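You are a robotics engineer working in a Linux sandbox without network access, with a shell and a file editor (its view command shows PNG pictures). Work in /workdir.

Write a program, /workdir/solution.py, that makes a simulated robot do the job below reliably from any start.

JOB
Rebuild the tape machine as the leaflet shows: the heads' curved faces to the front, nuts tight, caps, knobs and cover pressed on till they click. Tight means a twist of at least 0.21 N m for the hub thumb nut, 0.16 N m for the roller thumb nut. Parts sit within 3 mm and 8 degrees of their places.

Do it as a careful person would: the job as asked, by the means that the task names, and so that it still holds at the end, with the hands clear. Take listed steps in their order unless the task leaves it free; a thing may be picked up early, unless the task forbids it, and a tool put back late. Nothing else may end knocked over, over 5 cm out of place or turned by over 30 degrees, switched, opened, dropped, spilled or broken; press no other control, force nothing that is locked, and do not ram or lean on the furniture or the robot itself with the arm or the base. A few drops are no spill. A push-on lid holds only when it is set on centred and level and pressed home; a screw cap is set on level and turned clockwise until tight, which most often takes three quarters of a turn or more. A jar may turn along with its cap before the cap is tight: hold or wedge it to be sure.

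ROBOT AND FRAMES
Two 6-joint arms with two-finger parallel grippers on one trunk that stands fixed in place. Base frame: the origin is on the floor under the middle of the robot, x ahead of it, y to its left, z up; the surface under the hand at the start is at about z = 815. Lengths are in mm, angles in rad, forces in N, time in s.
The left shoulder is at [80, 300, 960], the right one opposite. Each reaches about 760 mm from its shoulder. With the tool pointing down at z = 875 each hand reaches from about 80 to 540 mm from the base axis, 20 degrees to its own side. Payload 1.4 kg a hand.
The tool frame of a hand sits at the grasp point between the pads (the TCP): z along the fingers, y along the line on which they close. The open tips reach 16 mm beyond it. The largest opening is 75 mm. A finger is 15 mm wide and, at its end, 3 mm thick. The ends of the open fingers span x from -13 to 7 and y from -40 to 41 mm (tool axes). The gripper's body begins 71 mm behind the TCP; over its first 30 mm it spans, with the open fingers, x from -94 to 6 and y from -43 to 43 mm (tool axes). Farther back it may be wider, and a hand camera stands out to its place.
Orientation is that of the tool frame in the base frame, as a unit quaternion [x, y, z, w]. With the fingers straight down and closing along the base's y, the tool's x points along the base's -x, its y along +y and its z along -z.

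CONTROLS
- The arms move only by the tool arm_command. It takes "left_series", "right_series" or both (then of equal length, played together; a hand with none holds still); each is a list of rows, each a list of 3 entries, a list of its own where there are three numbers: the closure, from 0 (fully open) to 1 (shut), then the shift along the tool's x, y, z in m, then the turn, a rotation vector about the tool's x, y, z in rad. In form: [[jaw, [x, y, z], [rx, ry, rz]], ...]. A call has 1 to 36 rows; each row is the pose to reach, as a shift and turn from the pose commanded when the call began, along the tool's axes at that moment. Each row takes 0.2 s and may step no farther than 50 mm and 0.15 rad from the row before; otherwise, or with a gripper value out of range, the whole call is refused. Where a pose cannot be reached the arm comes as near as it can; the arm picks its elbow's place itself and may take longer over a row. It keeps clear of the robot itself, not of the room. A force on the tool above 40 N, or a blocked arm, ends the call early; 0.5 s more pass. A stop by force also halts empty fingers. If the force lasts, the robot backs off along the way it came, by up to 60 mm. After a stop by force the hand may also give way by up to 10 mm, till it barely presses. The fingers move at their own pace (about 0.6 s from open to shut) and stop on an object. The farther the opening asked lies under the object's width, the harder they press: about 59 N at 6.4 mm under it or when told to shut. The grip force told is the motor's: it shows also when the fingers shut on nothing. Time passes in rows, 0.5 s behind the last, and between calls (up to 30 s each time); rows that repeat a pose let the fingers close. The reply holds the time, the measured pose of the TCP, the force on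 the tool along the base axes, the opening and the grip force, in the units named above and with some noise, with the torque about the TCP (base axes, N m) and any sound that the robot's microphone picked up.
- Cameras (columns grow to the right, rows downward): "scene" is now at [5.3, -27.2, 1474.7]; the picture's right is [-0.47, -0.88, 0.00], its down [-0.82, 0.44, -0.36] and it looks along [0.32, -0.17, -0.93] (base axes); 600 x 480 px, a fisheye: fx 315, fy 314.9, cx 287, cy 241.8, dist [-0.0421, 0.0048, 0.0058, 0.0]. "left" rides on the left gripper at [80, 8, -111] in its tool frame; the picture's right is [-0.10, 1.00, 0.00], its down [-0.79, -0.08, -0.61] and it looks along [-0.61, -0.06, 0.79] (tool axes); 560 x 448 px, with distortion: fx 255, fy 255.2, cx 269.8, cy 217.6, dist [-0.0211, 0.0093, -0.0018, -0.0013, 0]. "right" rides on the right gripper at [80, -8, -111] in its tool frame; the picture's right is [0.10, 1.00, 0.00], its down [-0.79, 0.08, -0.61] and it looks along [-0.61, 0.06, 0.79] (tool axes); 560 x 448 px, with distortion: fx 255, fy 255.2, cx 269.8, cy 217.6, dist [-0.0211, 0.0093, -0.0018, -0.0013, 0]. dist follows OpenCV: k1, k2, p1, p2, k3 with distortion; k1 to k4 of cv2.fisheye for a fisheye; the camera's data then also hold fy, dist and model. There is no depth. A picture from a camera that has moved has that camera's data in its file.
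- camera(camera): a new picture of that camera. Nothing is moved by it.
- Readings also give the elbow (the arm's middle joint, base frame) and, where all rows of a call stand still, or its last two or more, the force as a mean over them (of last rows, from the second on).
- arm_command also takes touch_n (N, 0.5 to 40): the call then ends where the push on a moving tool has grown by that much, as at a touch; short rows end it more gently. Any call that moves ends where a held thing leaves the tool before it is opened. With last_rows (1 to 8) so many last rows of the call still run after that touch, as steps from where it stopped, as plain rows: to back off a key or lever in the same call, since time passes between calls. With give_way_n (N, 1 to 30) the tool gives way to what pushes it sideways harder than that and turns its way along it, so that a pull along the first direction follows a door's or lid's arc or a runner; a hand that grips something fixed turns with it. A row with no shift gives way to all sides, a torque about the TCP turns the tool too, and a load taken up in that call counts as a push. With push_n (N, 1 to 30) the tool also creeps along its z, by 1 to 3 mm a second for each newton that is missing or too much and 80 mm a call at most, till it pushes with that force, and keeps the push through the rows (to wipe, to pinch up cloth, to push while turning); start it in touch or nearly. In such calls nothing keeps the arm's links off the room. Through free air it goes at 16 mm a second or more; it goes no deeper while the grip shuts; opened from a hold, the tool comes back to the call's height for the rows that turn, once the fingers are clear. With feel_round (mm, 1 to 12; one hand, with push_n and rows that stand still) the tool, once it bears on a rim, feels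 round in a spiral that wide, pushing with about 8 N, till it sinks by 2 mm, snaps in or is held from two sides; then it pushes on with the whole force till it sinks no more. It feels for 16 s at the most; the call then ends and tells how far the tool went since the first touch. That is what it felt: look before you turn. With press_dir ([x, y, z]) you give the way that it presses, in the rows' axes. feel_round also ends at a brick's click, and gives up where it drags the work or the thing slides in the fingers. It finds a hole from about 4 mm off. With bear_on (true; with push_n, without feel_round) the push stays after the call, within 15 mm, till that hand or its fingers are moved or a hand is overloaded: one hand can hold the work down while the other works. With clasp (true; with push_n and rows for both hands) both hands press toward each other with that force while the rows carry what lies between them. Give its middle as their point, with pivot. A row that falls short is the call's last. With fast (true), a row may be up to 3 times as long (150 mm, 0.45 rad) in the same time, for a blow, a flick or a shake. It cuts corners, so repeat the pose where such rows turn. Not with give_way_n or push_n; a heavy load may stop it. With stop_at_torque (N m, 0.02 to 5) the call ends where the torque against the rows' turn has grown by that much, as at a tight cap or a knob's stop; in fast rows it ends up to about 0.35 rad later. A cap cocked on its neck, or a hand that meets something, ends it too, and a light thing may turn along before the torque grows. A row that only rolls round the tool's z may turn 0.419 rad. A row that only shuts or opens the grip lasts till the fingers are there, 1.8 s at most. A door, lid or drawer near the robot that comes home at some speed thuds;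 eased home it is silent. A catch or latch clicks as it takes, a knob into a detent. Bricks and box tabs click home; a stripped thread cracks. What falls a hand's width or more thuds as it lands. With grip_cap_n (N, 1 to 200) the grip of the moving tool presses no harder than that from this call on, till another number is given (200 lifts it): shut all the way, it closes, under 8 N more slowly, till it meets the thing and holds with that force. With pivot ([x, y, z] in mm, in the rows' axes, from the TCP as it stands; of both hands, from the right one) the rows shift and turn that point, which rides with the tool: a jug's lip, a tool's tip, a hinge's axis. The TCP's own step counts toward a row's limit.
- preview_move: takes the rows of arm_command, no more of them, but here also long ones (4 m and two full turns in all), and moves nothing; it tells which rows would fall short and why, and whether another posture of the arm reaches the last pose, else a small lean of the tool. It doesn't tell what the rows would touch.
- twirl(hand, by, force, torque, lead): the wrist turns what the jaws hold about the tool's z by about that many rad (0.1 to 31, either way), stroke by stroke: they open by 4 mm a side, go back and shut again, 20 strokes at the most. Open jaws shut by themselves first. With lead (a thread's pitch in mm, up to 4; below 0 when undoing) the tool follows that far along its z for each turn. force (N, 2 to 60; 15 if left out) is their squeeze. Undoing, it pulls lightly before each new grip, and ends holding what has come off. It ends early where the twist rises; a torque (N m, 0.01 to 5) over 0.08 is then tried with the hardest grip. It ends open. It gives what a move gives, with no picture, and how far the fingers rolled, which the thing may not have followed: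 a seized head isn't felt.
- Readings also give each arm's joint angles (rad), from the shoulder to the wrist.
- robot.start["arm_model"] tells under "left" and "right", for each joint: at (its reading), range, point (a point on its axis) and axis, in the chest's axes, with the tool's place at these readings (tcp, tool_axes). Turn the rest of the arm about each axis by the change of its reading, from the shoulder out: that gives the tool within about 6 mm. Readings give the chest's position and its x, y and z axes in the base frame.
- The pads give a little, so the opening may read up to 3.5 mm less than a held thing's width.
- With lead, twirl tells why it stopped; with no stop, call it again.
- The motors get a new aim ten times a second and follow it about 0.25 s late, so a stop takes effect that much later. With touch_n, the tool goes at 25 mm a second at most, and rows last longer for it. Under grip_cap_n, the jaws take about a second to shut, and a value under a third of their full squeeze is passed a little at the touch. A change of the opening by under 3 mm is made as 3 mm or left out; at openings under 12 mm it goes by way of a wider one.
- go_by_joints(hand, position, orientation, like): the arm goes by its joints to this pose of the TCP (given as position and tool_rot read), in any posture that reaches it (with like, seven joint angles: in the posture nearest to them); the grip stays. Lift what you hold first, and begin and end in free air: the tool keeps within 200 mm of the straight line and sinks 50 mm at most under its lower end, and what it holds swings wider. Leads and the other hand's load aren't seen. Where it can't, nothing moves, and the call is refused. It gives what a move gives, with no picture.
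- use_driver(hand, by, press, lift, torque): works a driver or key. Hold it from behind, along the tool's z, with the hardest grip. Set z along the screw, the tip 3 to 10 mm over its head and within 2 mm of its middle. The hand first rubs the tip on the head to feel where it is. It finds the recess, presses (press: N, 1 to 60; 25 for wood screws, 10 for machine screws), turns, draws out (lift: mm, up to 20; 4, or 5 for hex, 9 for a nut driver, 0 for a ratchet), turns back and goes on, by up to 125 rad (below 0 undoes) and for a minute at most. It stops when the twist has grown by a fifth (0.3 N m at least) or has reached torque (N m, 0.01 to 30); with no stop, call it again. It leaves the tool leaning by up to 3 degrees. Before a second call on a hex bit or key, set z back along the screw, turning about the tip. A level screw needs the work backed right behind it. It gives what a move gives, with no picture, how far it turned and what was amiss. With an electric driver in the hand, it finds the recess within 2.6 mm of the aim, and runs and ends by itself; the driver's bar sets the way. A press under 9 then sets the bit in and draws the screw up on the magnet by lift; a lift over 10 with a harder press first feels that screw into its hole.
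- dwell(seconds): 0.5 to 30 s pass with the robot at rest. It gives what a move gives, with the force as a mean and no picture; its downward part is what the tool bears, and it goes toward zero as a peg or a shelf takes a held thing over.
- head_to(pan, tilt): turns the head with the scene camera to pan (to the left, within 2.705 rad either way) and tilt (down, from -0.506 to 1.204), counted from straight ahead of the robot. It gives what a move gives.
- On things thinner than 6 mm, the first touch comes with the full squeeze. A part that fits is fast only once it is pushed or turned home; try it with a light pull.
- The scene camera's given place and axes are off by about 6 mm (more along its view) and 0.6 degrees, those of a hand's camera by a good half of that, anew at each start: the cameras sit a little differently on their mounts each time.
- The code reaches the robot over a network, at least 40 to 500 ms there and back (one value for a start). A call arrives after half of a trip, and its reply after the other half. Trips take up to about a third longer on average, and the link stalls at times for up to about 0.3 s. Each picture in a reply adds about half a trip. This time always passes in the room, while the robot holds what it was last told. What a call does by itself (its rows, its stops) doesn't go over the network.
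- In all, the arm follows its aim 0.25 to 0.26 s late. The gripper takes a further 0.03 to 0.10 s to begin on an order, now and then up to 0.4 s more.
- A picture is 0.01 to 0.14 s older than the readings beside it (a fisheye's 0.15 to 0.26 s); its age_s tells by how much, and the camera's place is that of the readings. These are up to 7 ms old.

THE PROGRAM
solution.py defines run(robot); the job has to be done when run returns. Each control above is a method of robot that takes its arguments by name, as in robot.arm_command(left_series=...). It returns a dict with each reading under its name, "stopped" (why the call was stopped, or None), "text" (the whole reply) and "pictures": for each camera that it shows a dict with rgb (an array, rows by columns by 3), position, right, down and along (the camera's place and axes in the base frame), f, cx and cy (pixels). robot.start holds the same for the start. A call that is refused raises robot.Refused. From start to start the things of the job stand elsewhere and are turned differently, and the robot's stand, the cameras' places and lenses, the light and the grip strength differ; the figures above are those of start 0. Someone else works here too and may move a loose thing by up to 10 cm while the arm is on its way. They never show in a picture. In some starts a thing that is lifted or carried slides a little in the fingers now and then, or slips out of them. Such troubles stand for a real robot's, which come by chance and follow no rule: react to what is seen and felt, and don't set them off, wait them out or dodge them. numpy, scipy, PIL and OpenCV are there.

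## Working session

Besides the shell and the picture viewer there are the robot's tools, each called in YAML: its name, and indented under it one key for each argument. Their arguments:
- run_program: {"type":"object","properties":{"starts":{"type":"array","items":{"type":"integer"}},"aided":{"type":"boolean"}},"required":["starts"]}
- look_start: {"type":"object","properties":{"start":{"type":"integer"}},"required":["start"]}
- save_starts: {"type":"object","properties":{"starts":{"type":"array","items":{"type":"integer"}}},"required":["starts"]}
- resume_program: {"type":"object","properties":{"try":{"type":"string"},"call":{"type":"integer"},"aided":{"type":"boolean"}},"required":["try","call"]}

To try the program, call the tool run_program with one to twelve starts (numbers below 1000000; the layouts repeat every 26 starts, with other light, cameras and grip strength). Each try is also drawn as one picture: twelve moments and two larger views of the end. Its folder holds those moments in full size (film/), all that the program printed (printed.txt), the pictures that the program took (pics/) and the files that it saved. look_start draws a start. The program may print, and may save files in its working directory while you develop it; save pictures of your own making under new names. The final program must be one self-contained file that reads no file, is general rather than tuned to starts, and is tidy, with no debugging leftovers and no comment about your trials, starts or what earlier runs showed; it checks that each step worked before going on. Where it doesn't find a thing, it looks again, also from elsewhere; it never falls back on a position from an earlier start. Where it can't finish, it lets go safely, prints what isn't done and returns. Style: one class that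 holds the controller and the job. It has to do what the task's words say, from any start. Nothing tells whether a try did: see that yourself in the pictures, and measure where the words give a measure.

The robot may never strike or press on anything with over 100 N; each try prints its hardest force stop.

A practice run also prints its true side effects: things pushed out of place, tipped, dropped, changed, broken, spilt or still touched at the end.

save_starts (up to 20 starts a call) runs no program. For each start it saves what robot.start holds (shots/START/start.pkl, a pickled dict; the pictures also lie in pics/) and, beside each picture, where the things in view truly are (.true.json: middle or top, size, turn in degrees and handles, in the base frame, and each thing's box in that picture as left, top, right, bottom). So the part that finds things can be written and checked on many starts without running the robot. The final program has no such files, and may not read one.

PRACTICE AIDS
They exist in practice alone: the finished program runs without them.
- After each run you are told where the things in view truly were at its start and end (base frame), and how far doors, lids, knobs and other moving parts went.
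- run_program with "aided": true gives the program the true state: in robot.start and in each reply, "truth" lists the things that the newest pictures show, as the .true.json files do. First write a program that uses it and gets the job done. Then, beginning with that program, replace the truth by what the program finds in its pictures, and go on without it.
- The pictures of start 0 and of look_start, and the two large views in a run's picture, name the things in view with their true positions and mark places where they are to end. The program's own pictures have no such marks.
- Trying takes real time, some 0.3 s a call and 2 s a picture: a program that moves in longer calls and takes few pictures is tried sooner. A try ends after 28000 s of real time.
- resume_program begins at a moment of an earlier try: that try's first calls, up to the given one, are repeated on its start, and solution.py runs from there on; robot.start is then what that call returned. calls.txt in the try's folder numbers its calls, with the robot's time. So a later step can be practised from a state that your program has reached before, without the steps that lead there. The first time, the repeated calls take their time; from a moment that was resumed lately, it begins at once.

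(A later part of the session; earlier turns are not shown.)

run_program:
  starts: [200,201,202,203,204,205,206,207,208,209,210,211]

```text
start 200: the program ran to its end; ended at 1216 s after 463 calls; force stops 0; side effects: none; picture: runs/034_start200/film.png
truly, at the start (base frame, mm): reel table middle [628.0, 219.0, 747.0], turned 68.0 degrees; hub adaptor middle [655.0, 367.0, 753.0], turned 44.0 degrees; reel table middle [636.0, 74.0, 747.0], turned 148.0 degrees; hub adaptor middle [625.0, -377.0, 753.0], turned -13.0 degrees; guide roller middle [482.0, -321.0, 750.0], turned -170.0 degrees; erase head middle [283.0, 388.0, 751.0], turned 166.0 degrees; record head middle [259.0, 261.0, 751.0], turned 101.0 degrees; playback head middle [388.0, 305.0, 751.0], turned -98.0 degrees; capstan sleeve middle [548.0, 549.0, 752.0], turned 8.0 degrees; pinch roller middle [396.0, -397.0, 750.0], turned 32.0 degrees; hub thumb nut middle [496.0, 367.0, 748.0], turned -11.0 degrees; roller cap middle [443.0, 432.0, 747.0], turned -118.0 degrees; level knob middle [340.0, 375.0, 750.0], turned 17.0 degrees; hub thumb nut middle [504.0, -179.0, 748.0], turned -53.0 degrees; level knob middle [370.0, -256.0, 750.0], turned -83.0 degrees; head cover middle [281.0, -218.0, 757.0], turned -73.0 degrees
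truly, at the end (base frame, mm): reel table middle [480.0, 187.0, 822.0], turned 90.0 degrees; hub adaptor middle [480.0, 187.0, 842.0], turned 18.0 degrees; guide roller middle [380.0, 227.0, 825.0], turned -161.0 degrees; reel table middle [480.0, -43.0, 822.0], turned -167.0 degrees; hub adaptor middle [480.0, -43.0, 842.0], turned 31.0 degrees; guide roller middle [380.0, -83.0, 825.0], turned -131.0 degrees; capstan sleeve middle [397.0, -16.0, 827.0], turned -37.0 degrees; pinch roller middle [359.0, -22.0, 825.0], turned 83.0 degrees; hub thumb nut middle [480.0, 187.0, 863.0], turned -48.0 degrees; roller cap middle [380.0, 227.0, 843.0], turned -148.0 degrees; level knob middle [327.0, 197.0, 827.0], turned -21.0 degrees; hub thumb nut middle [480.0, -43.0, 863.0], turned -110.0 degrees; roller cap middle [380.0, -83.0, 843.0], turned 141.0 degrees; level knob middle [327.0, 142.0, 827.0], turned -31.0 degrees; head cover middle [385.0, 72.0, 832.0], turned -90.0 degrees; roller thumb nut middle [359.0, -22.0, 843.0], turned 26.0 degrees
Trying again: the record head does not sit well in the fingers.
The tape machine is rebuilt.

start 201: the program ran to its end; ended at 1596 s after 601 calls; force stops 0; side effects: none; picture: runs/034_start201/film.png
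truly, at the start (base frame, mm): reel table middle [648.0, 383.0, 747.0], turned -49.0 degrees; hub adaptor middle [492.0, 577.0, 753.0], turned 0.0 degrees; guide roller middle [417.0, 688.0, 750.0], turned 16.0 degrees; reel table middle [655.0, 70.0, 747.0], turned 64.0 degrees; hub adaptor middle [315.0, 98.0, 753.0], turned -153.0 degrees; guide roller middle [334.0, -174.0, 750.0], turned 141.0 degrees; erase head middle [422.0, 534.0, 751.0], turned -116.0 degrees; record head middle [319.0, 529.0, 751.0], turned -75.0 degrees; playback head middle [348.0, 461.0, 751.0], turned 159.0 degrees; capstan sleeve middle [304.0, 617.0, 752.0], turned 147.0 degrees; hub thumb nut middle [570.0, 461.0, 748.0], turned -115.0 degrees; level knob middle [364.0, 581.0, 750.0], turned -71.0 degrees; hub thumb nut middle [584.0, -75.0, 748.0], turned -125.0 degrees; roller cap middle [570.0, -147.0, 747.0], turned -53.0 degrees; level knob middle [430.0, -175.0, 750.0], turned -92.0 degrees; head cover middle [367.0, -97.0, 757.0], turned -164.0 degrees
truly, at the end (base frame, mm): reel table middle [530.0, 337.0, 822.0], turned -64.0 degrees; hub adaptor middle [530.0, 337.0, 842.0], turned -28.0 degrees; guide roller middle [430.0, 377.0, 825.0], turned -22.0 degrees; reel table middle [530.0, 107.0, 822.0], turned 54.0 degrees; hub adaptor middle [530.0, 107.0, 842.0], turned -176.0 degrees; guide roller middle [430.0, 67.0, 825.0], turned 151.0 degrees; capstan sleeve middle [447.0, 134.0, 827.0], turned 73.0 degrees; pinch roller middle [409.0, 128.0, 825.0], turned 27.0 degrees; hub thumb nut middle [530.0, 337.0, 863.0], turned 12.0 degrees; roller cap middle [430.0, 377.0, 843.0], turned -141.0 degrees; level knob middle [377.0, 347.0, 827.0], turned -100.0 degrees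; hub thumb nut middle [530.0, 107.0, 863.0], turned -136.0 degrees; roller cap middle [430.0, 67.0, 843.0], turned -24.0 degrees; level knob middle [377.0, 292.0, 827.0], turned -46.0 degrees; head cover middle [435.0, 222.0, 832.0], turned -90.0 degrees; roller thumb nut middle [409.0, 128.0, 843.0], turned -66.0 degrees
truly, parts that move: tape machine deck rewind key slides from 0 (shut) to 2 (open) mm: -0 at the start, -0 to -0 on the way, -0 at the end; tape machine deck record key slides from 0 (shut) to 2 (open) mm: -0 at the start, -0 to -0 on the way, -0 at the end
The tape machine is rebuilt.

start 202: the program ran to its end; ended at 1454 s after 526 calls; force stops 0; side effects: none; picture: runs/034_start202/film.png
truly, at the start (base frame, mm): reel table middle [449.0, 352.0, 747.0], turned -121.0 degrees; hub adaptor middle [250.0, 394.0, 753.0], turned -87.0 degrees; guide roller middle [521.0, 272.0, 750.0], turned 83.0 degrees; reel table middle [573.0, -385.0, 747.0], turned 176.0 degrees; hub adaptor middle [219.0, -436.0, 753.0], turned 94.0 degrees; guide roller middle [557.0, -206.0, 750.0], turned -67.0 degrees; erase head middle [263.0, 292.0, 751.0], turned -111.0 degrees; record head middle [294.0, 188.0, 751.0], turned -116.0 degrees; playback head middle [232.0, 210.0, 751.0], turned -169.0 degrees; capstan sleeve middle [388.0, 457.0, 752.0], turned -116.0 degrees; pinch roller middle [396.0, -506.0, 750.0], turned 153.0 degrees; hub thumb nut middle [313.0, 273.0, 748.0], turned -102.0 degrees; roller cap middle [373.0, 390.0, 747.0], turned -84.0 degrees; level knob middle [410.0, 284.0, 750.0], turned 15.0 degrees; hub thumb nut middle [495.0, -275.0, 748.0], turned -128.0 degrees; roller cap middle [496.0, -437.0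, 747.0], turned -87.0 degrees
truly, at the end (base frame, mm): reel table middle [430.0, 87.0, 822.0], turned -158.0 degrees; hub adaptor middle [430.0, 87.0, 842.0], turned -169.0 degrees; guide roller middle [330.0, 127.0, 825.0], turned 52.0 degrees; reel table middle [430.0, -143.0, 822.0], turned -146.0 degrees; hub adaptor middle [430.0, -143.0, 842.0], turned 109.0 degrees; guide roller middle [330.0, -183.0, 825.0], turned -44.0 degrees; erase head middle [332.0, 6.0, 831.0], turned -91.0 degrees; capstan sleeve middle [347.0, -116.0, 827.0], turned -152.0 degrees; pinch roller middle [309.0, -122.0, 825.0], turned -140.0 degrees; hub thumb nut middle [430.0, 87.0, 863.0], turned -141.0 degrees; roller cap middle [330.0, 127.0, 843.0], turned -129.0 degrees; level knob middle [277.0, 97.0, 827.0], turned -23.0 degrees; hub thumb nut middle [430.0, -143.0, 863.0], turned -87.0 degrees; roller cap middle [330.0, -183.0, 843.0], turned -50.0 degrees; level knob middle [277.0, 42.0, 827.0], turned -40.0 degrees; head cover middle [335.0, -28.0, 832.0], turned 90.0 degrees
The tape machine is rebuilt.

start 203: the program ran to its end; ended at 1424 s after 555 calls; force stops 0; side effects: none; picture: runs/034_start203/film.png
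truly, at the start (base frame, mm): reel table middle [504.0, 239.0, 747.0], turned 118.0 degrees; hub adaptor middle [287.0, 164.0, 753.0], turned 31.0 degrees; guide roller middle [480.0, 12.0, 750.0], turned -44.0 degrees; reel table middle [606.0, -545.0, 747.0], turned 113.0 degrees; guide roller middle [309.0, -602.0, 750.0], turned -58.0 degrees; erase head middle [306.0, 90.0, 751.0], turned 155.0 degrees; record head middle [422.0, 106.0, 751.0], turned -106.0 degrees; playback head middle [323.0, -5.0, 751.0], turned -88.0 degrees; capstan sleeve middle [294.0, -195.0, 752.0], turned 80.0 degrees; pinch roller middle [389.0, -479.0, 750.0], turned -113.0 degrees; hub thumb nut middle [600.0, -59.0, 748.0], turned 82.0 degrees; roller cap middle [420.0, 235.0, 747.0], turned -72.0 degrees; level knob middle [389.0, 180.0, 750.0], turned -107.0 degrees; hub thumb nut middle [519.0, -477.0, 748.0], turned -109.0 degrees; roller cap middle [346.0, -689.0, 747.0], turned -118.0 degrees; level knob middle [277.0, -661.0, 750.0], turned 98.0 degrees
truly, at the end (base frame, mm): reel table middle [480.0, -113.0, 822.0], turned 89.0 degrees; hub adaptor middle [480.0, -114.0, 842.0], turned -6.0 degrees; guide roller middle [380.0, -73.0, 825.0], turned -6.0 degrees; reel table middle [480.0, -343.0, 822.0], turned 135.0 degrees; hub adaptor middle [480.0, -343.0, 842.0], turned -112.0 degrees; guide roller middle [380.0, -383.0, 825.0], turned -21.0 degrees; erase head middle [382.0, -194.0, 831.0], turned -91.0 degrees; pinch roller middle [359.0, -322.0, 825.0], turned -85.0 degrees; hub thumb nut middle [480.0, -113.0, 863.0], turned 92.0 degrees; roller cap middle [380.0, -73.0, 843.0], turned -110.0 degrees; level knob middle [327.0, -103.0, 827.0], turned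 -144.0 degrees; hub thumb nut middle [480.0, -343.0, 863.0], turned -77.0 degrees; roller cap middle [380.0, -383.0, 843.0], turned -73.0 degrees; level knob middle [327.0, -158.0, 827.0], turned -172.0 degrees; head cover middle [385.0, -228.0, 832.0], turned 90.0 degrees; roller thumb nut middle [359.0, -322.0, 843.0], turned -81.0 degrees
Trying again: the capstan sleeve did not go onto its post.
Trying again: what the fingers met is not as wide as the hub adaptor.
The tape machine is rebuilt.

start 204: the program ran to its end; ended at 1448 s after 514 calls; force stops 0; side effects: none; picture: runs/034_start204/film.png
truly, at the start (base frame, mm): reel table middle [546.0, 498.0, 747.0], turned -174.0 degrees; hub adaptor middle [643.0, 337.0, 753.0], turned -148.0 degrees; guide roller middle [272.0, 483.0, 750.0], turned 43.0 degrees; reel table middle [646.0, -220.0, 747.0], turned -82.0 degrees; hub adaptor middle [509.0, -206.0, 753.0], turned -82.0 degrees; guide roller middle [376.0, -382.0, 750.0], turned -112.0 degrees; erase head middle [370.0, 384.0, 751.0], turned 72.0 degrees; record head middle [286.0, 310.0, 751.0], turned -67.0 degrees; playback head middle [337.0, 315.0, 751.0], turned -99.0 degrees; capstan sleeve middle [246.0, 244.0, 752.0], turned 95.0 degrees; pinch roller middle [608.0, -74.0, 750.0], turned 30.0 degrees; hub thumb nut middle [564.0, 303.0, 748.0], turned -99.0 degrees; roller cap middle [430.0, 504.0, 747.0], turned -125.0 degrees; level knob middle [336.0, 450.0, 750.0], turned -123.0 degrees; hub thumb nut middle [450.0, -183.0, 748.0], turned -89.0 degrees; roller cap middle [304.0, -248.0, 747.0], turned -119.0 degrees
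truly, at the end (base frame, mm): reel table middle [480.0, 187.0, 822.0], turned 148.0 degrees; hub adaptor middle [480.0, 187.0, 842.0], turned -170.0 degrees; guide roller middle [380.0, 227.0, 825.0], turned -9.0 degrees; reel table middle [480.0, -43.0, 822.0], turned -60.0 degrees; hub adaptor middle [480.0, -43.0, 842.0], turned -69.0 degrees; guide roller middle [380.0, -82.0, 825.0], turned -60.0 degrees; capstan sleeve middle [397.0, -16.0, 827.0], turned 145.0 degrees; pinch roller middle [360.0, -22.0, 825.0], turned 30.0 degrees; hub thumb nut middle [480.0, 187.0, 863.0], turned -154.0 degrees; roller cap middle [380.0, 227.0, 843.0], turned -171.0 degrees; level knob middle [327.0, 197.0, 827.0], turned -167.0 degrees; hub thumb nut middle [480.0, -43.0, 863.0], turned -84.0 degrees; roller cap middle [380.0, -83.0, 843.0], turned -97.0 degrees; level knob middle [327.0, 142.0, 827.0], turned 69.0 degrees; head cover middle [385.0, 72.0, 832.0], turned -90.0 degrees; roller thumb nut middle [359.0, -22.0, 843.0], turned -161.0 degrees
The tape machine is rebuilt.

start 205: the program ran to its end; ended at 1477 s after 576 calls; force stops 0; side effects: none; picture: runs/034_start205/film.png
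truly, at the start (base frame, mm): reel table middle [364.0, 139.0, 747.0], turned 111.0 degrees; hub adaptor middle [372.0, 255.0, 753.0], turned -168.0 degrees; guide roller middle [796.0, 403.0, 750.0], turned -179.0 degrees; reel table middle [711.0, 91.0, 747.0], turned 130.0 degrees; hub adaptor middle [385.0, -363.0, 753.0], turned -63.0 degrees; guide roller middle [549.0, -385.0, 750.0], turned -14.0 degrees; erase head middle [359.0, 395.0, 751.0], turned -86.0 degrees; record head middle [374.0, 346.0, 751.0], turned -106.0 degrees; playback head middle [466.0, 358.0, 751.0], turned -71.0 degrees; pinch roller middle [709.0, -417.0, 750.0], turned 149.0 degrees; hub thumb nut middle [545.0, 390.0, 748.0], turned -63.0 degrees; level knob middle [422.0, 469.0, 750.0], turned -15.0 degrees; hub thumb nut middle [634.0, -197.0, 748.0], turned -118.0 degrees; roller cap middle [510.0, -307.0, 747.0], turned 19.0 degrees; level knob middle [556.0, -242.0, 750.0], turned -84.0 degrees; head cover middle [399.0, -259.0, 757.0], turned -91.0 degrees
truly, at the end (base frame, mm): reel table middle [580.0, -43.0, 822.0], turned 122.0 degrees; hub adaptor middle [580.0, 187.0, 842.0], turned -176.0 degrees; guide roller middle [480.0, 227.0, 825.0], turned 169.0 degrees; reel table middle [581.0, 187.0, 822.0], turned 115.0 degrees; hub adaptor middle [580.0, -43.0, 842.0], turned -33.0 degrees; guide roller middle [480.0, -83.0, 825.0], turned 23.0 degrees; capstan sleeve middle [497.0, -16.0, 827.0], turned -177.0 degrees; pinch roller middle [459.0, -22.0, 825.0], turned 178.0 degrees; hub thumb nut middle [580.0, 187.0, 863.0], turned -90.0 degrees; roller cap middle [480.0, 227.0, 843.0], turned -170.0 degrees; level knob middle [427.0, 197.0, 827.0], turned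 -52.0 degrees; hub thumb nut middle [580.0, -43.0, 863.0], turned -109.0 degrees; roller cap middle [480.0, -83.0, 843.0], turned 40.0 degrees; level knob middle [427.0, 142.0, 827.0], turned -40.0 degrees; head cover middle [485.0, 72.0, 832.0], turned -90.0 degrees; roller thumb nut middle [459.0, -22.0, 843.0], turned 41.0 degrees
The tape machine is rebuilt.

start 206: the program ran to its end; ended at 1265 s after 507 calls; force stops 0; side effects: none; picture: runs/034_start206/film.png
truly, at the start (base frame, mm): reel table middle [621.0, 22.0, 747.0], turned 164.0 degrees; hub adaptor middle [425.0, 277.0, 753.0], turned 155.0 degrees; guide roller middle [293.0, 245.0, 750.0], turned 167.0 degrees; reel table middle [535.0, -670.0, 747.0], turned -131.0 degrees; hub adaptor middle [280.0, -679.0, 753.0], turned -105.0 degrees; guide roller middle [585.0, -476.0, 750.0], turned 72.0 degrees; erase head middle [397.0, 74.0, 751.0], turned -91.0 degrees; record head middle [248.0, 34.0, 751.0], turned -59.0 degrees; playback head middle [340.0, -7.0, 751.0], turned -99.0 degrees; capstan sleeve middle [526.0, 183.0, 752.0], turned 96.0 degrees; pinch roller middle [559.0, -577.0, 750.0], turned 47.0 degrees; hub thumb nut middle [538.0, 4.0, 748.0], turned -106.0 degrees; roller cap middle [323.0, 139.0, 747.0], turned -51.0 degrees; level knob middle [489.0, 113.0, 750.0], turned -114.0 degrees; hub thumb nut middle [525.0, -500.0, 748.0], turned -68.0 degrees; roller cap middle [428.0, -623.0, 747.0], turned 73.0 degrees
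truly, at the end (base frame, mm): reel table middle [480.0, -113.0, 822.0], turned 149.0 degrees; hub adaptor middle [480.0, -113.0, 842.0], turned 124.0 degrees; guide roller middle [380.0, -73.0, 825.0], turned 136.0 degrees; reel table middle [480.0, -343.0, 822.0], turned -93.0 degrees; hub adaptor middle [480.0, -343.0, 842.0], turned -45.0 degrees; guide roller middle [380.0, -383.0, 825.0], turned 64.0 degrees; erase head middle [382.0, -194.0, 831.0], turned -89.0 degrees; pinch roller middle [359.0, -322.0, 825.0], turned 75.0 degrees; hub thumb nut middle [480.0, -113.0, 863.0], turned -78.0 degrees; roller cap middle [380.0, -73.0, 843.0], turned -73.0 degrees; level knob middle [327.0, -103.0, 827.0], turned -152.0 degrees; hub thumb nut middle [480.0, -343.0, 863.0], turned -54.0 degrees; roller cap middle [380.0, -383.0, 843.0], turned 82.0 degrees; level knob middle [327.0, -158.0, 827.0], turned 103.0 degrees; head cover middle [385.0, -228.0, 832.0], turned 90.0 degrees; roller thumb nut middle [359.0, -322.0, 843.0], turned -57.0 degrees
Trying again: the pinch roller did not go onto its post.
The tape machine is rebuilt.

start 207: the program ran to its end; ended at 1614 s after 606 calls; force stops 0; side effects: none; picture: runs/034_start207/film.png
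truly, at the start (base frame, mm): reel table middle [529.0, 603.0, 747.0], turned 18.0 degrees; hub adaptor middle [548.0, 348.0, 753.0], turned 19.0 degrees; guide roller middle [428.0, 414.0, 750.0], turned -126.0 degrees; reel table middle [544.0, -129.0, 747.0], turned -85.0 degrees; hub adaptor middle [601.0, -337.0, 753.0], turned 65.0 degrees; guide roller middle [379.0, -370.0, 750.0], turned -46.0 degrees; erase head middle [357.0, 489.0, 751.0], turned -57.0 degrees; record head middle [245.0, 438.0, 751.0], turned 150.0 degrees; playback head middle [415.0, 338.0, 751.0], turned -76.0 degrees; capstan sleeve middle [193.0, 264.0, 752.0], turned 79.0 degrees; pinch roller middle [233.0, 137.0, 750.0], turned -156.0 degrees; hub thumb nut middle [366.0, 375.0, 748.0], turned -107.0 degrees; roller cap middle [487.0, 485.0, 747.0], turned -92.0 degrees; level knob middle [425.0, 550.0, 750.0], turned -76.0 degrees; hub thumb nut middle [410.0, -179.0, 748.0], turned -105.0 degrees; roller cap middle [490.0, -264.0, 747.0], turned -49.0 degrees
truly, at the end (base frame, mm): reel table middle [431.0, 237.0, 822.0], turned -27.0 degrees; hub adaptor middle [430.0, 236.0, 842.0], turned -35.0 degrees; guide roller middle [330.0, 278.0, 825.0], turned -149.0 degrees; reel table middle [430.0, 7.0, 822.0], turned -55.0 degrees; hub adaptor middle [430.0, 7.0, 842.0], turned 110.0 degrees; guide roller middle [330.0, -33.0, 825.0], turned 6.0 degrees; capstan sleeve middle [347.0, 34.0, 827.0], turned 52.0 degrees; pinch roller middle [309.0, 28.0, 825.0], turned -14.0 degrees; hub thumb nut middle [430.0, 237.0, 863.0], turned -158.0 degrees; roller cap middle [330.0, 277.0, 843.0], turned -138.0 degrees; level knob middle [277.0, 247.0, 827.0], turned -120.0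 degrees; hub thumb nut middle [430.0, 7.0, 863.0], turned -93.0 degrees; roller cap middle [330.0, -33.0, 843.0], turned -11.0 degrees; level knob middle [277.0, 192.0, 827.0], turned -83.0 degrees; head cover middle [335.0, 122.0, 832.0], turned 90.0 degrees; roller thumb nut middle [309.0, 28.0, 843.0], turned 83.0 degrees
Trying again: the playback head did not go onto its post.
The tape machine is rebuilt.

start 208: the program ran to its end; ended at 1365 s after 525 calls; force stops 1, the hardest at 41 N; side effects: none; picture: runs/034_start208/film.png
truly, at the start (base frame, mm): reel table middle [605.0, 68.0, 747.0], turned -28.0 degrees; hub adaptor middle [612.0, -172.0, 753.0], turned 7.0 degrees; guide roller middle [621.0, 226.0, 750.0], turned 146.0 degrees; reel table middle [520.0, -666.0, 747.0], turned 110.0 degrees; guide roller middle [509.0, -557.0, 750.0], turned 87.0 degrees; erase head middle [471.0, 115.0, 751.0], turned -110.0 degrees; record head middle [407.0, 95.0, 751.0], turned -17.0 degrees; playback head middle [255.0, -28.0, 751.0], turned 125.0 degrees; capstan sleeve middle [319.0, 255.0, 752.0], turned 105.0 degrees; pinch roller middle [590.0, -507.0, 750.0], turned 29.0 degrees; hub thumb nut middle [418.0, 0.0, 748.0], turned -101.0 degrees; roller cap middle [520.0, 131.0, 747.0], turned -78.0 degrees; level knob middle [468.0, 68.0, 750.0], turned -52.0 degrees; hub thumb nut middle [461.0, -453.0, 748.0], turned -87.0 degrees; roller cap middle [409.0, -516.0, 747.0], turned -104.0 degrees; level knob middle [307.0, -665.0, 750.0], turned -101.0 degrees
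truly, at the end (base frame, mm): reel table middle [480.0, -113.0, 822.0], turned -51.0 degrees; hub adaptor middle [480.0, -113.0, 842.0], turned -8.0 degrees; guide roller middle [380.0, -73.0, 825.0], turned 109.0 degrees; reel table middle [480.0, -343.0, 822.0], turned 140.0 degrees; hub adaptor middle [480.0, -343.0, 842.0], turned 27.0 degrees; guide roller middle [380.0, -383.0, 825.0], turned 101.0 degrees; erase head middle [383.0, -194.0, 831.0], turned -89.0 degrees; pinch roller middle [359.0, -322.0, 825.0], turned 43.0 degrees; hub thumb nut middle [480.0, -113.0, 863.0], turned 77.0 degrees; roller cap middle [380.0, -73.0, 843.0], turned -109.0 degrees; level knob middle [327.0, -103.0, 827.0], turned -74.0 degrees; hub thumb nut middle [480.0, -343.0, 863.0], turned -111.0 degrees; roller cap middle [380.0, -383.0, 843.0], turned -88.0 degrees; level knob middle [327.0, -158.0, 827.0], turned -10.0 degrees; head cover middle [385.0, -228.0, 832.0], turned 90.0 degrees; roller thumb nut middle [359.0, -322.0, 843.0], turned -11.0 degrees
truly, parts that move: tape machine deck rewind key slides from 0 (shut) to 2 (open) mm: -0 at the start, -0 to -0 on the way, -0 at the end; tape machine deck record key slides from 0 (shut) to 2 (open) mm: -0 at the start, -0 to -0 on the way, -0 at the end; tape machine deck play key slides from 0 (shut) to 2 (open) mm: -0 at the start, -0 to -0 on the way, -0 at the end
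Trying again: the fingers did not come down round the record head.
Trying again: the capstan sleeve is not seen on its post.
The tape machine is rebuilt.

start 209: the program ran to its end; ended at 1880 s after 716 calls; force stops 0; side effects: none; picture: runs/034_start209/film.png
truly, at the start (base frame, mm): reel table middle [314.0, 97.0, 747.0], turned 26.0 degrees; hub adaptor middle [698.0, 139.0, 753.0], turned -23.0 degrees; guide roller middle [342.0, -13.0, 750.0], turned -95.0 degrees; reel table middle [654.0, -186.0, 747.0], turned -106.0 degrees; hub adaptor middle [655.0, -320.0, 753.0], turned -74.0 degrees; guide roller middle [329.0, -713.0, 750.0], turned -53.0 degrees; erase head middle [414.0, 71.0, 751.0], turned -78.0 degrees; record head middle [300.0, -80.0, 751.0], turned -91.0 degrees; playback head middle [542.0, -44.0, 751.0], turned -84.0 degrees; capstan sleeve middle [533.0, 237.0, 752.0], turned 85.0 degrees; pinch roller middle [429.0, -526.0, 750.0], turned -41.0 degrees; hub thumb nut middle [418.0, -56.0, 748.0], turned -118.0 degrees; roller cap middle [521.0, 141.0, 747.0], turned -51.0 degrees; level knob middle [448.0, 167.0, 750.0], turned -7.0 degrees; hub thumb nut middle [616.0, -487.0, 748.0], turned -78.0 degrees; level knob middle [346.0, -655.0, 750.0], turned 81.0 degrees
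truly, at the end (base frame, mm): reel table middle [530.0, -163.0, 822.0], turned -12.0 degrees; hub adaptor middle [530.0, -163.0, 842.0], turned -68.0 degrees; guide roller middle [430.0, -123.0, 825.0], turned -118.0 degrees; reel table middle [529.0, -393.0, 822.0], turned -112.0 degrees; hub adaptor middle [530.0, -393.0, 842.0], turned -90.0 degrees; guide roller middle [430.0, -433.0, 825.0], turned -38.0 degrees; erase head middle [433.0, -244.0, 831.0], turned -89.0 degrees; pinch roller middle [409.0, -372.0, 825.0], turned -102.0 degrees; hub thumb nut middle [530.0, -163.0, 863.0], turned -94.0 degrees; roller cap middle [430.0, -123.0, 843.0], turned -81.0 degrees; level knob middle [377.0, -153.0, 827.0], turned -37.0 degrees; hub thumb nut middle [530.0, -393.0, 863.0], turned -55.0 degrees; roller cap middle [430.0, -433.0, 843.0], turned -179.0 degrees; level knob middle [377.0, -208.0, 827.0], turned 157.0 degrees; head cover middle [435.0, -278.0, 832.0], turned -90.0 degrees; roller thumb nut middle [409.0, -372.0, 843.0], turned -44.0 degrees
Trying again: what the fingers met is not as wide as the reel table.
Trying again: what the fingers met is not as wide as the reel table.
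Trying again: what the fingers met is not as wide as the hub adaptor.
The tape machine is rebuilt.

start 210: the program ran to its end; ended at 392 s after 165 calls; force stops 0; side effects: tm cover is still touched; picture: runs/034_start210/film.png
truly, at the start (base frame, mm): reel table middle [512.0, -80.0, 747.0], turned 25.0 degrees; hub adaptor middle [409.0, 302.0, 753.0], turned 154.0 degrees; guide roller middle [184.0, 133.0, 750.0], turned 154.0 degrees; reel table middle [513.0, -222.0, 747.0], turned 64.0 degrees; hub adaptor middle [439.0, -400.0, 753.0], turned 98.0 degrees; guide roller middle [520.0, -556.0, 750.0], turned 4.0 degrees; erase head middle [206.0, 190.0, 751.0], turned -122.0 degrees; record head middle [261.0, 203.0, 751.0], turned -64.0 degrees; playback head middle [294.0, 93.0, 751.0], turned -122.0 degrees; capstan sleeve middle [169.0, 14.0, 752.0], turned -9.0 degrees; pinch roller middle [273.0, -637.0, 750.0], turned -13.0 degrees; hub thumb nut middle [415.0, 149.0, 748.0], turned -79.0 degrees; roller cap middle [281.0, 298.0, 747.0], turned -102.0 degrees; level knob middle [193.0, 236.0, 750.0], turned 103.0 degrees; hub thumb nut middle [296.0, -446.0, 748.0], turned -86.0 degrees; roller cap middle [381.0, -536.0, 747.0], turned -86.0 degrees
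truly, at the end (base frame, mm): reel table middle [512.0, -80.0, 747.0], turned 25.0 degrees; guide roller middle [184.0, 133.0, 750.0], turned 154.0 degrees; reel table middle [513.0, -222.0, 747.0], turned 64.0 degrees; hub adaptor middle [439.0, -400.0, 753.0], turned 98.0 degrees; guide roller middle [520.0, -556.0, 750.0], turned 4.0 degrees; erase head middle [206.0, 190.0, 751.0], turned -122.0 degrees; record head middle [261.0, 203.0, 751.0], turned -64.0 degrees; capstan sleeve middle [168.0, 101.0, 752.0], turned -21.0 degrees; pinch roller middle [273.0, -637.0, 750.0], turned -13.0 degrees; level knob middle [193.0, 236.0, 750.0], turned 103.0 degrees; hub thumb nut middle [296.0, -446.0, 748.0], turned -86.0 degrees; roller cap middle [381.0, -536.0, 747.0], turned -86.0 degrees; level knob middle [375.0, -396.0, 750.0], turned -98.0 degrees; head cover middle [181.0, 61.0, 814.0], turned -89.0 degrees; roller thumb nut middle [242.0, -384.0, 748.0], turned 86.0 degrees
Trying again: there is no free way for the hand.
Trying again: there is no free way for the hand.
Trying again: there is no free way for the hand.
Trying again: there is no free way for the hand.
Trying again: there is no free way for the hand.
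Trying again: there is no free way for the hand.
Trying again: there is no free way for the hand.
Trying again: there is no free way for the hand.
Trying again: there is no free way for the hand.
Trying again: there is no free way for the hand.
Trying again: there is no free way for the hand.
Trying again: there is no free way for the hand.
Trying again: there is no free way for the hand.
Trying again: there is no free way for the hand.
Trying again: there is no free way for the hand.
Trying again: there is no free way for the hand.
Trying again: there is no free way for the hand.
Trying again: there is no free way for the hand.
Trying again: there is no free way for the hand.
Trying again: there is no free way for the hand.
Trying again: there is no free way for the hand.
Trying again: there is no free way for the hand.
Trying again: there is no free way for the hand.
Trying again: there is no free way for the hand.
Trying again: there is no free way for the hand.
Trying again: there is no free way for the hand.
Trying again: there is no free way for the hand.
Stopped: a erase head could not be fitted.  Not done: erase head, record head, playback head, pinch roller, capstan sleeve, roller thumb nut, head cover, guide roller, roller cap, reel table, hub adaptor, hub thumb nut, level knob.

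start 211: the program ran to its end; ended at 1630 s after 648 calls; force stops 0; side effects: none; picture: runs/034_start211/film.png
truly, at the start (base frame, mm): reel table middle [501.0, 514.0, 747.0], turned 3.0 degrees; hub adaptor middle [662.0, 263.0, 753.0], turned 119.0 degrees; guide roller middle [618.0, 490.0, 750.0], turned -142.0 degrees; reel table middle [703.0, -210.0, 747.0], turned -161.0 degrees; hub adaptor middle [455.0, -236.0, 753.0], turned -22.0 degrees; guide roller middle [381.0, -121.0, 750.0], turned 100.0 degrees; erase head middle [358.0, 209.0, 751.0], turned -57.0 degrees; record head middle [378.0, 150.0, 751.0], turned 162.0 degrees; playback head middle [420.0, 251.0, 751.0], turned -92.0 degrees; capstan sleeve middle [553.0, 390.0, 752.0], turned -72.0 degrees; pinch roller middle [378.0, -17.0, 750.0], turned 10.0 degrees; hub thumb nut middle [497.0, 326.0, 748.0], turned -59.0 degrees; level knob middle [457.0, 391.0, 750.0], turned -93.0 degrees; hub thumb nut middle [629.0, -269.0, 748.0], turned -65.0 degrees; roller cap middle [619.0, -451.0, 747.0], turned -90.0 degrees; level knob middle [563.0, -277.0, 750.0], turned -76.0 degrees
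truly, at the end (base frame, mm): reel table middle [581.0, 137.0, 822.0], turned -41.0 degrees; hub adaptor middle [581.0, 137.0, 842.0], turned 143.0 degrees; guide roller middle [480.0, 177.0, 825.0], turned 175.0 degrees; reel table middle [580.0, -93.0, 822.0], turned 157.0 degrees; hub adaptor middle [580.0, -93.0, 842.0], turned -16.0 degrees; guide roller middle [480.0, -133.0, 825.0], turned 122.0 degrees; capstan sleeve middle [497.0, -66.0, 827.0], turned -93.0 degrees; pinch roller middle [459.0, -72.0, 825.0], turned 152.0 degrees; hub thumb nut middle [580.0, 137.0, 863.0], turned -93.0 degrees; roller cap middle [480.0, 177.0, 843.0], turned -15.0 degrees; level knob middle [427.0, 147.0, 827.0], turned 173.0 degrees; hub thumb nut middle [580.0, -93.0, 863.0], turned -58.0 degrees; roller cap middle [480.0, -133.0, 843.0], turned -51.0 degrees; level knob middle [427.0, 92.0, 827.0], turned -30.0 degrees; head cover middle [485.0, 22.0, 832.0], turned -90.0 degrees; roller thumb nut middle [459.0, -72.0, 843.0], turned -52.0 degrees
truly, parts that move: tape machine deck rewind key slides from 0 (shut) to 2 (open) mm: -0 at the start, -0 to -0 on the way, -0 at the end
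Trying again: the record head does not sit well in the fingers.
Trying again: the level knob is not seen on its post.
The tape machine is rebuilt.
```

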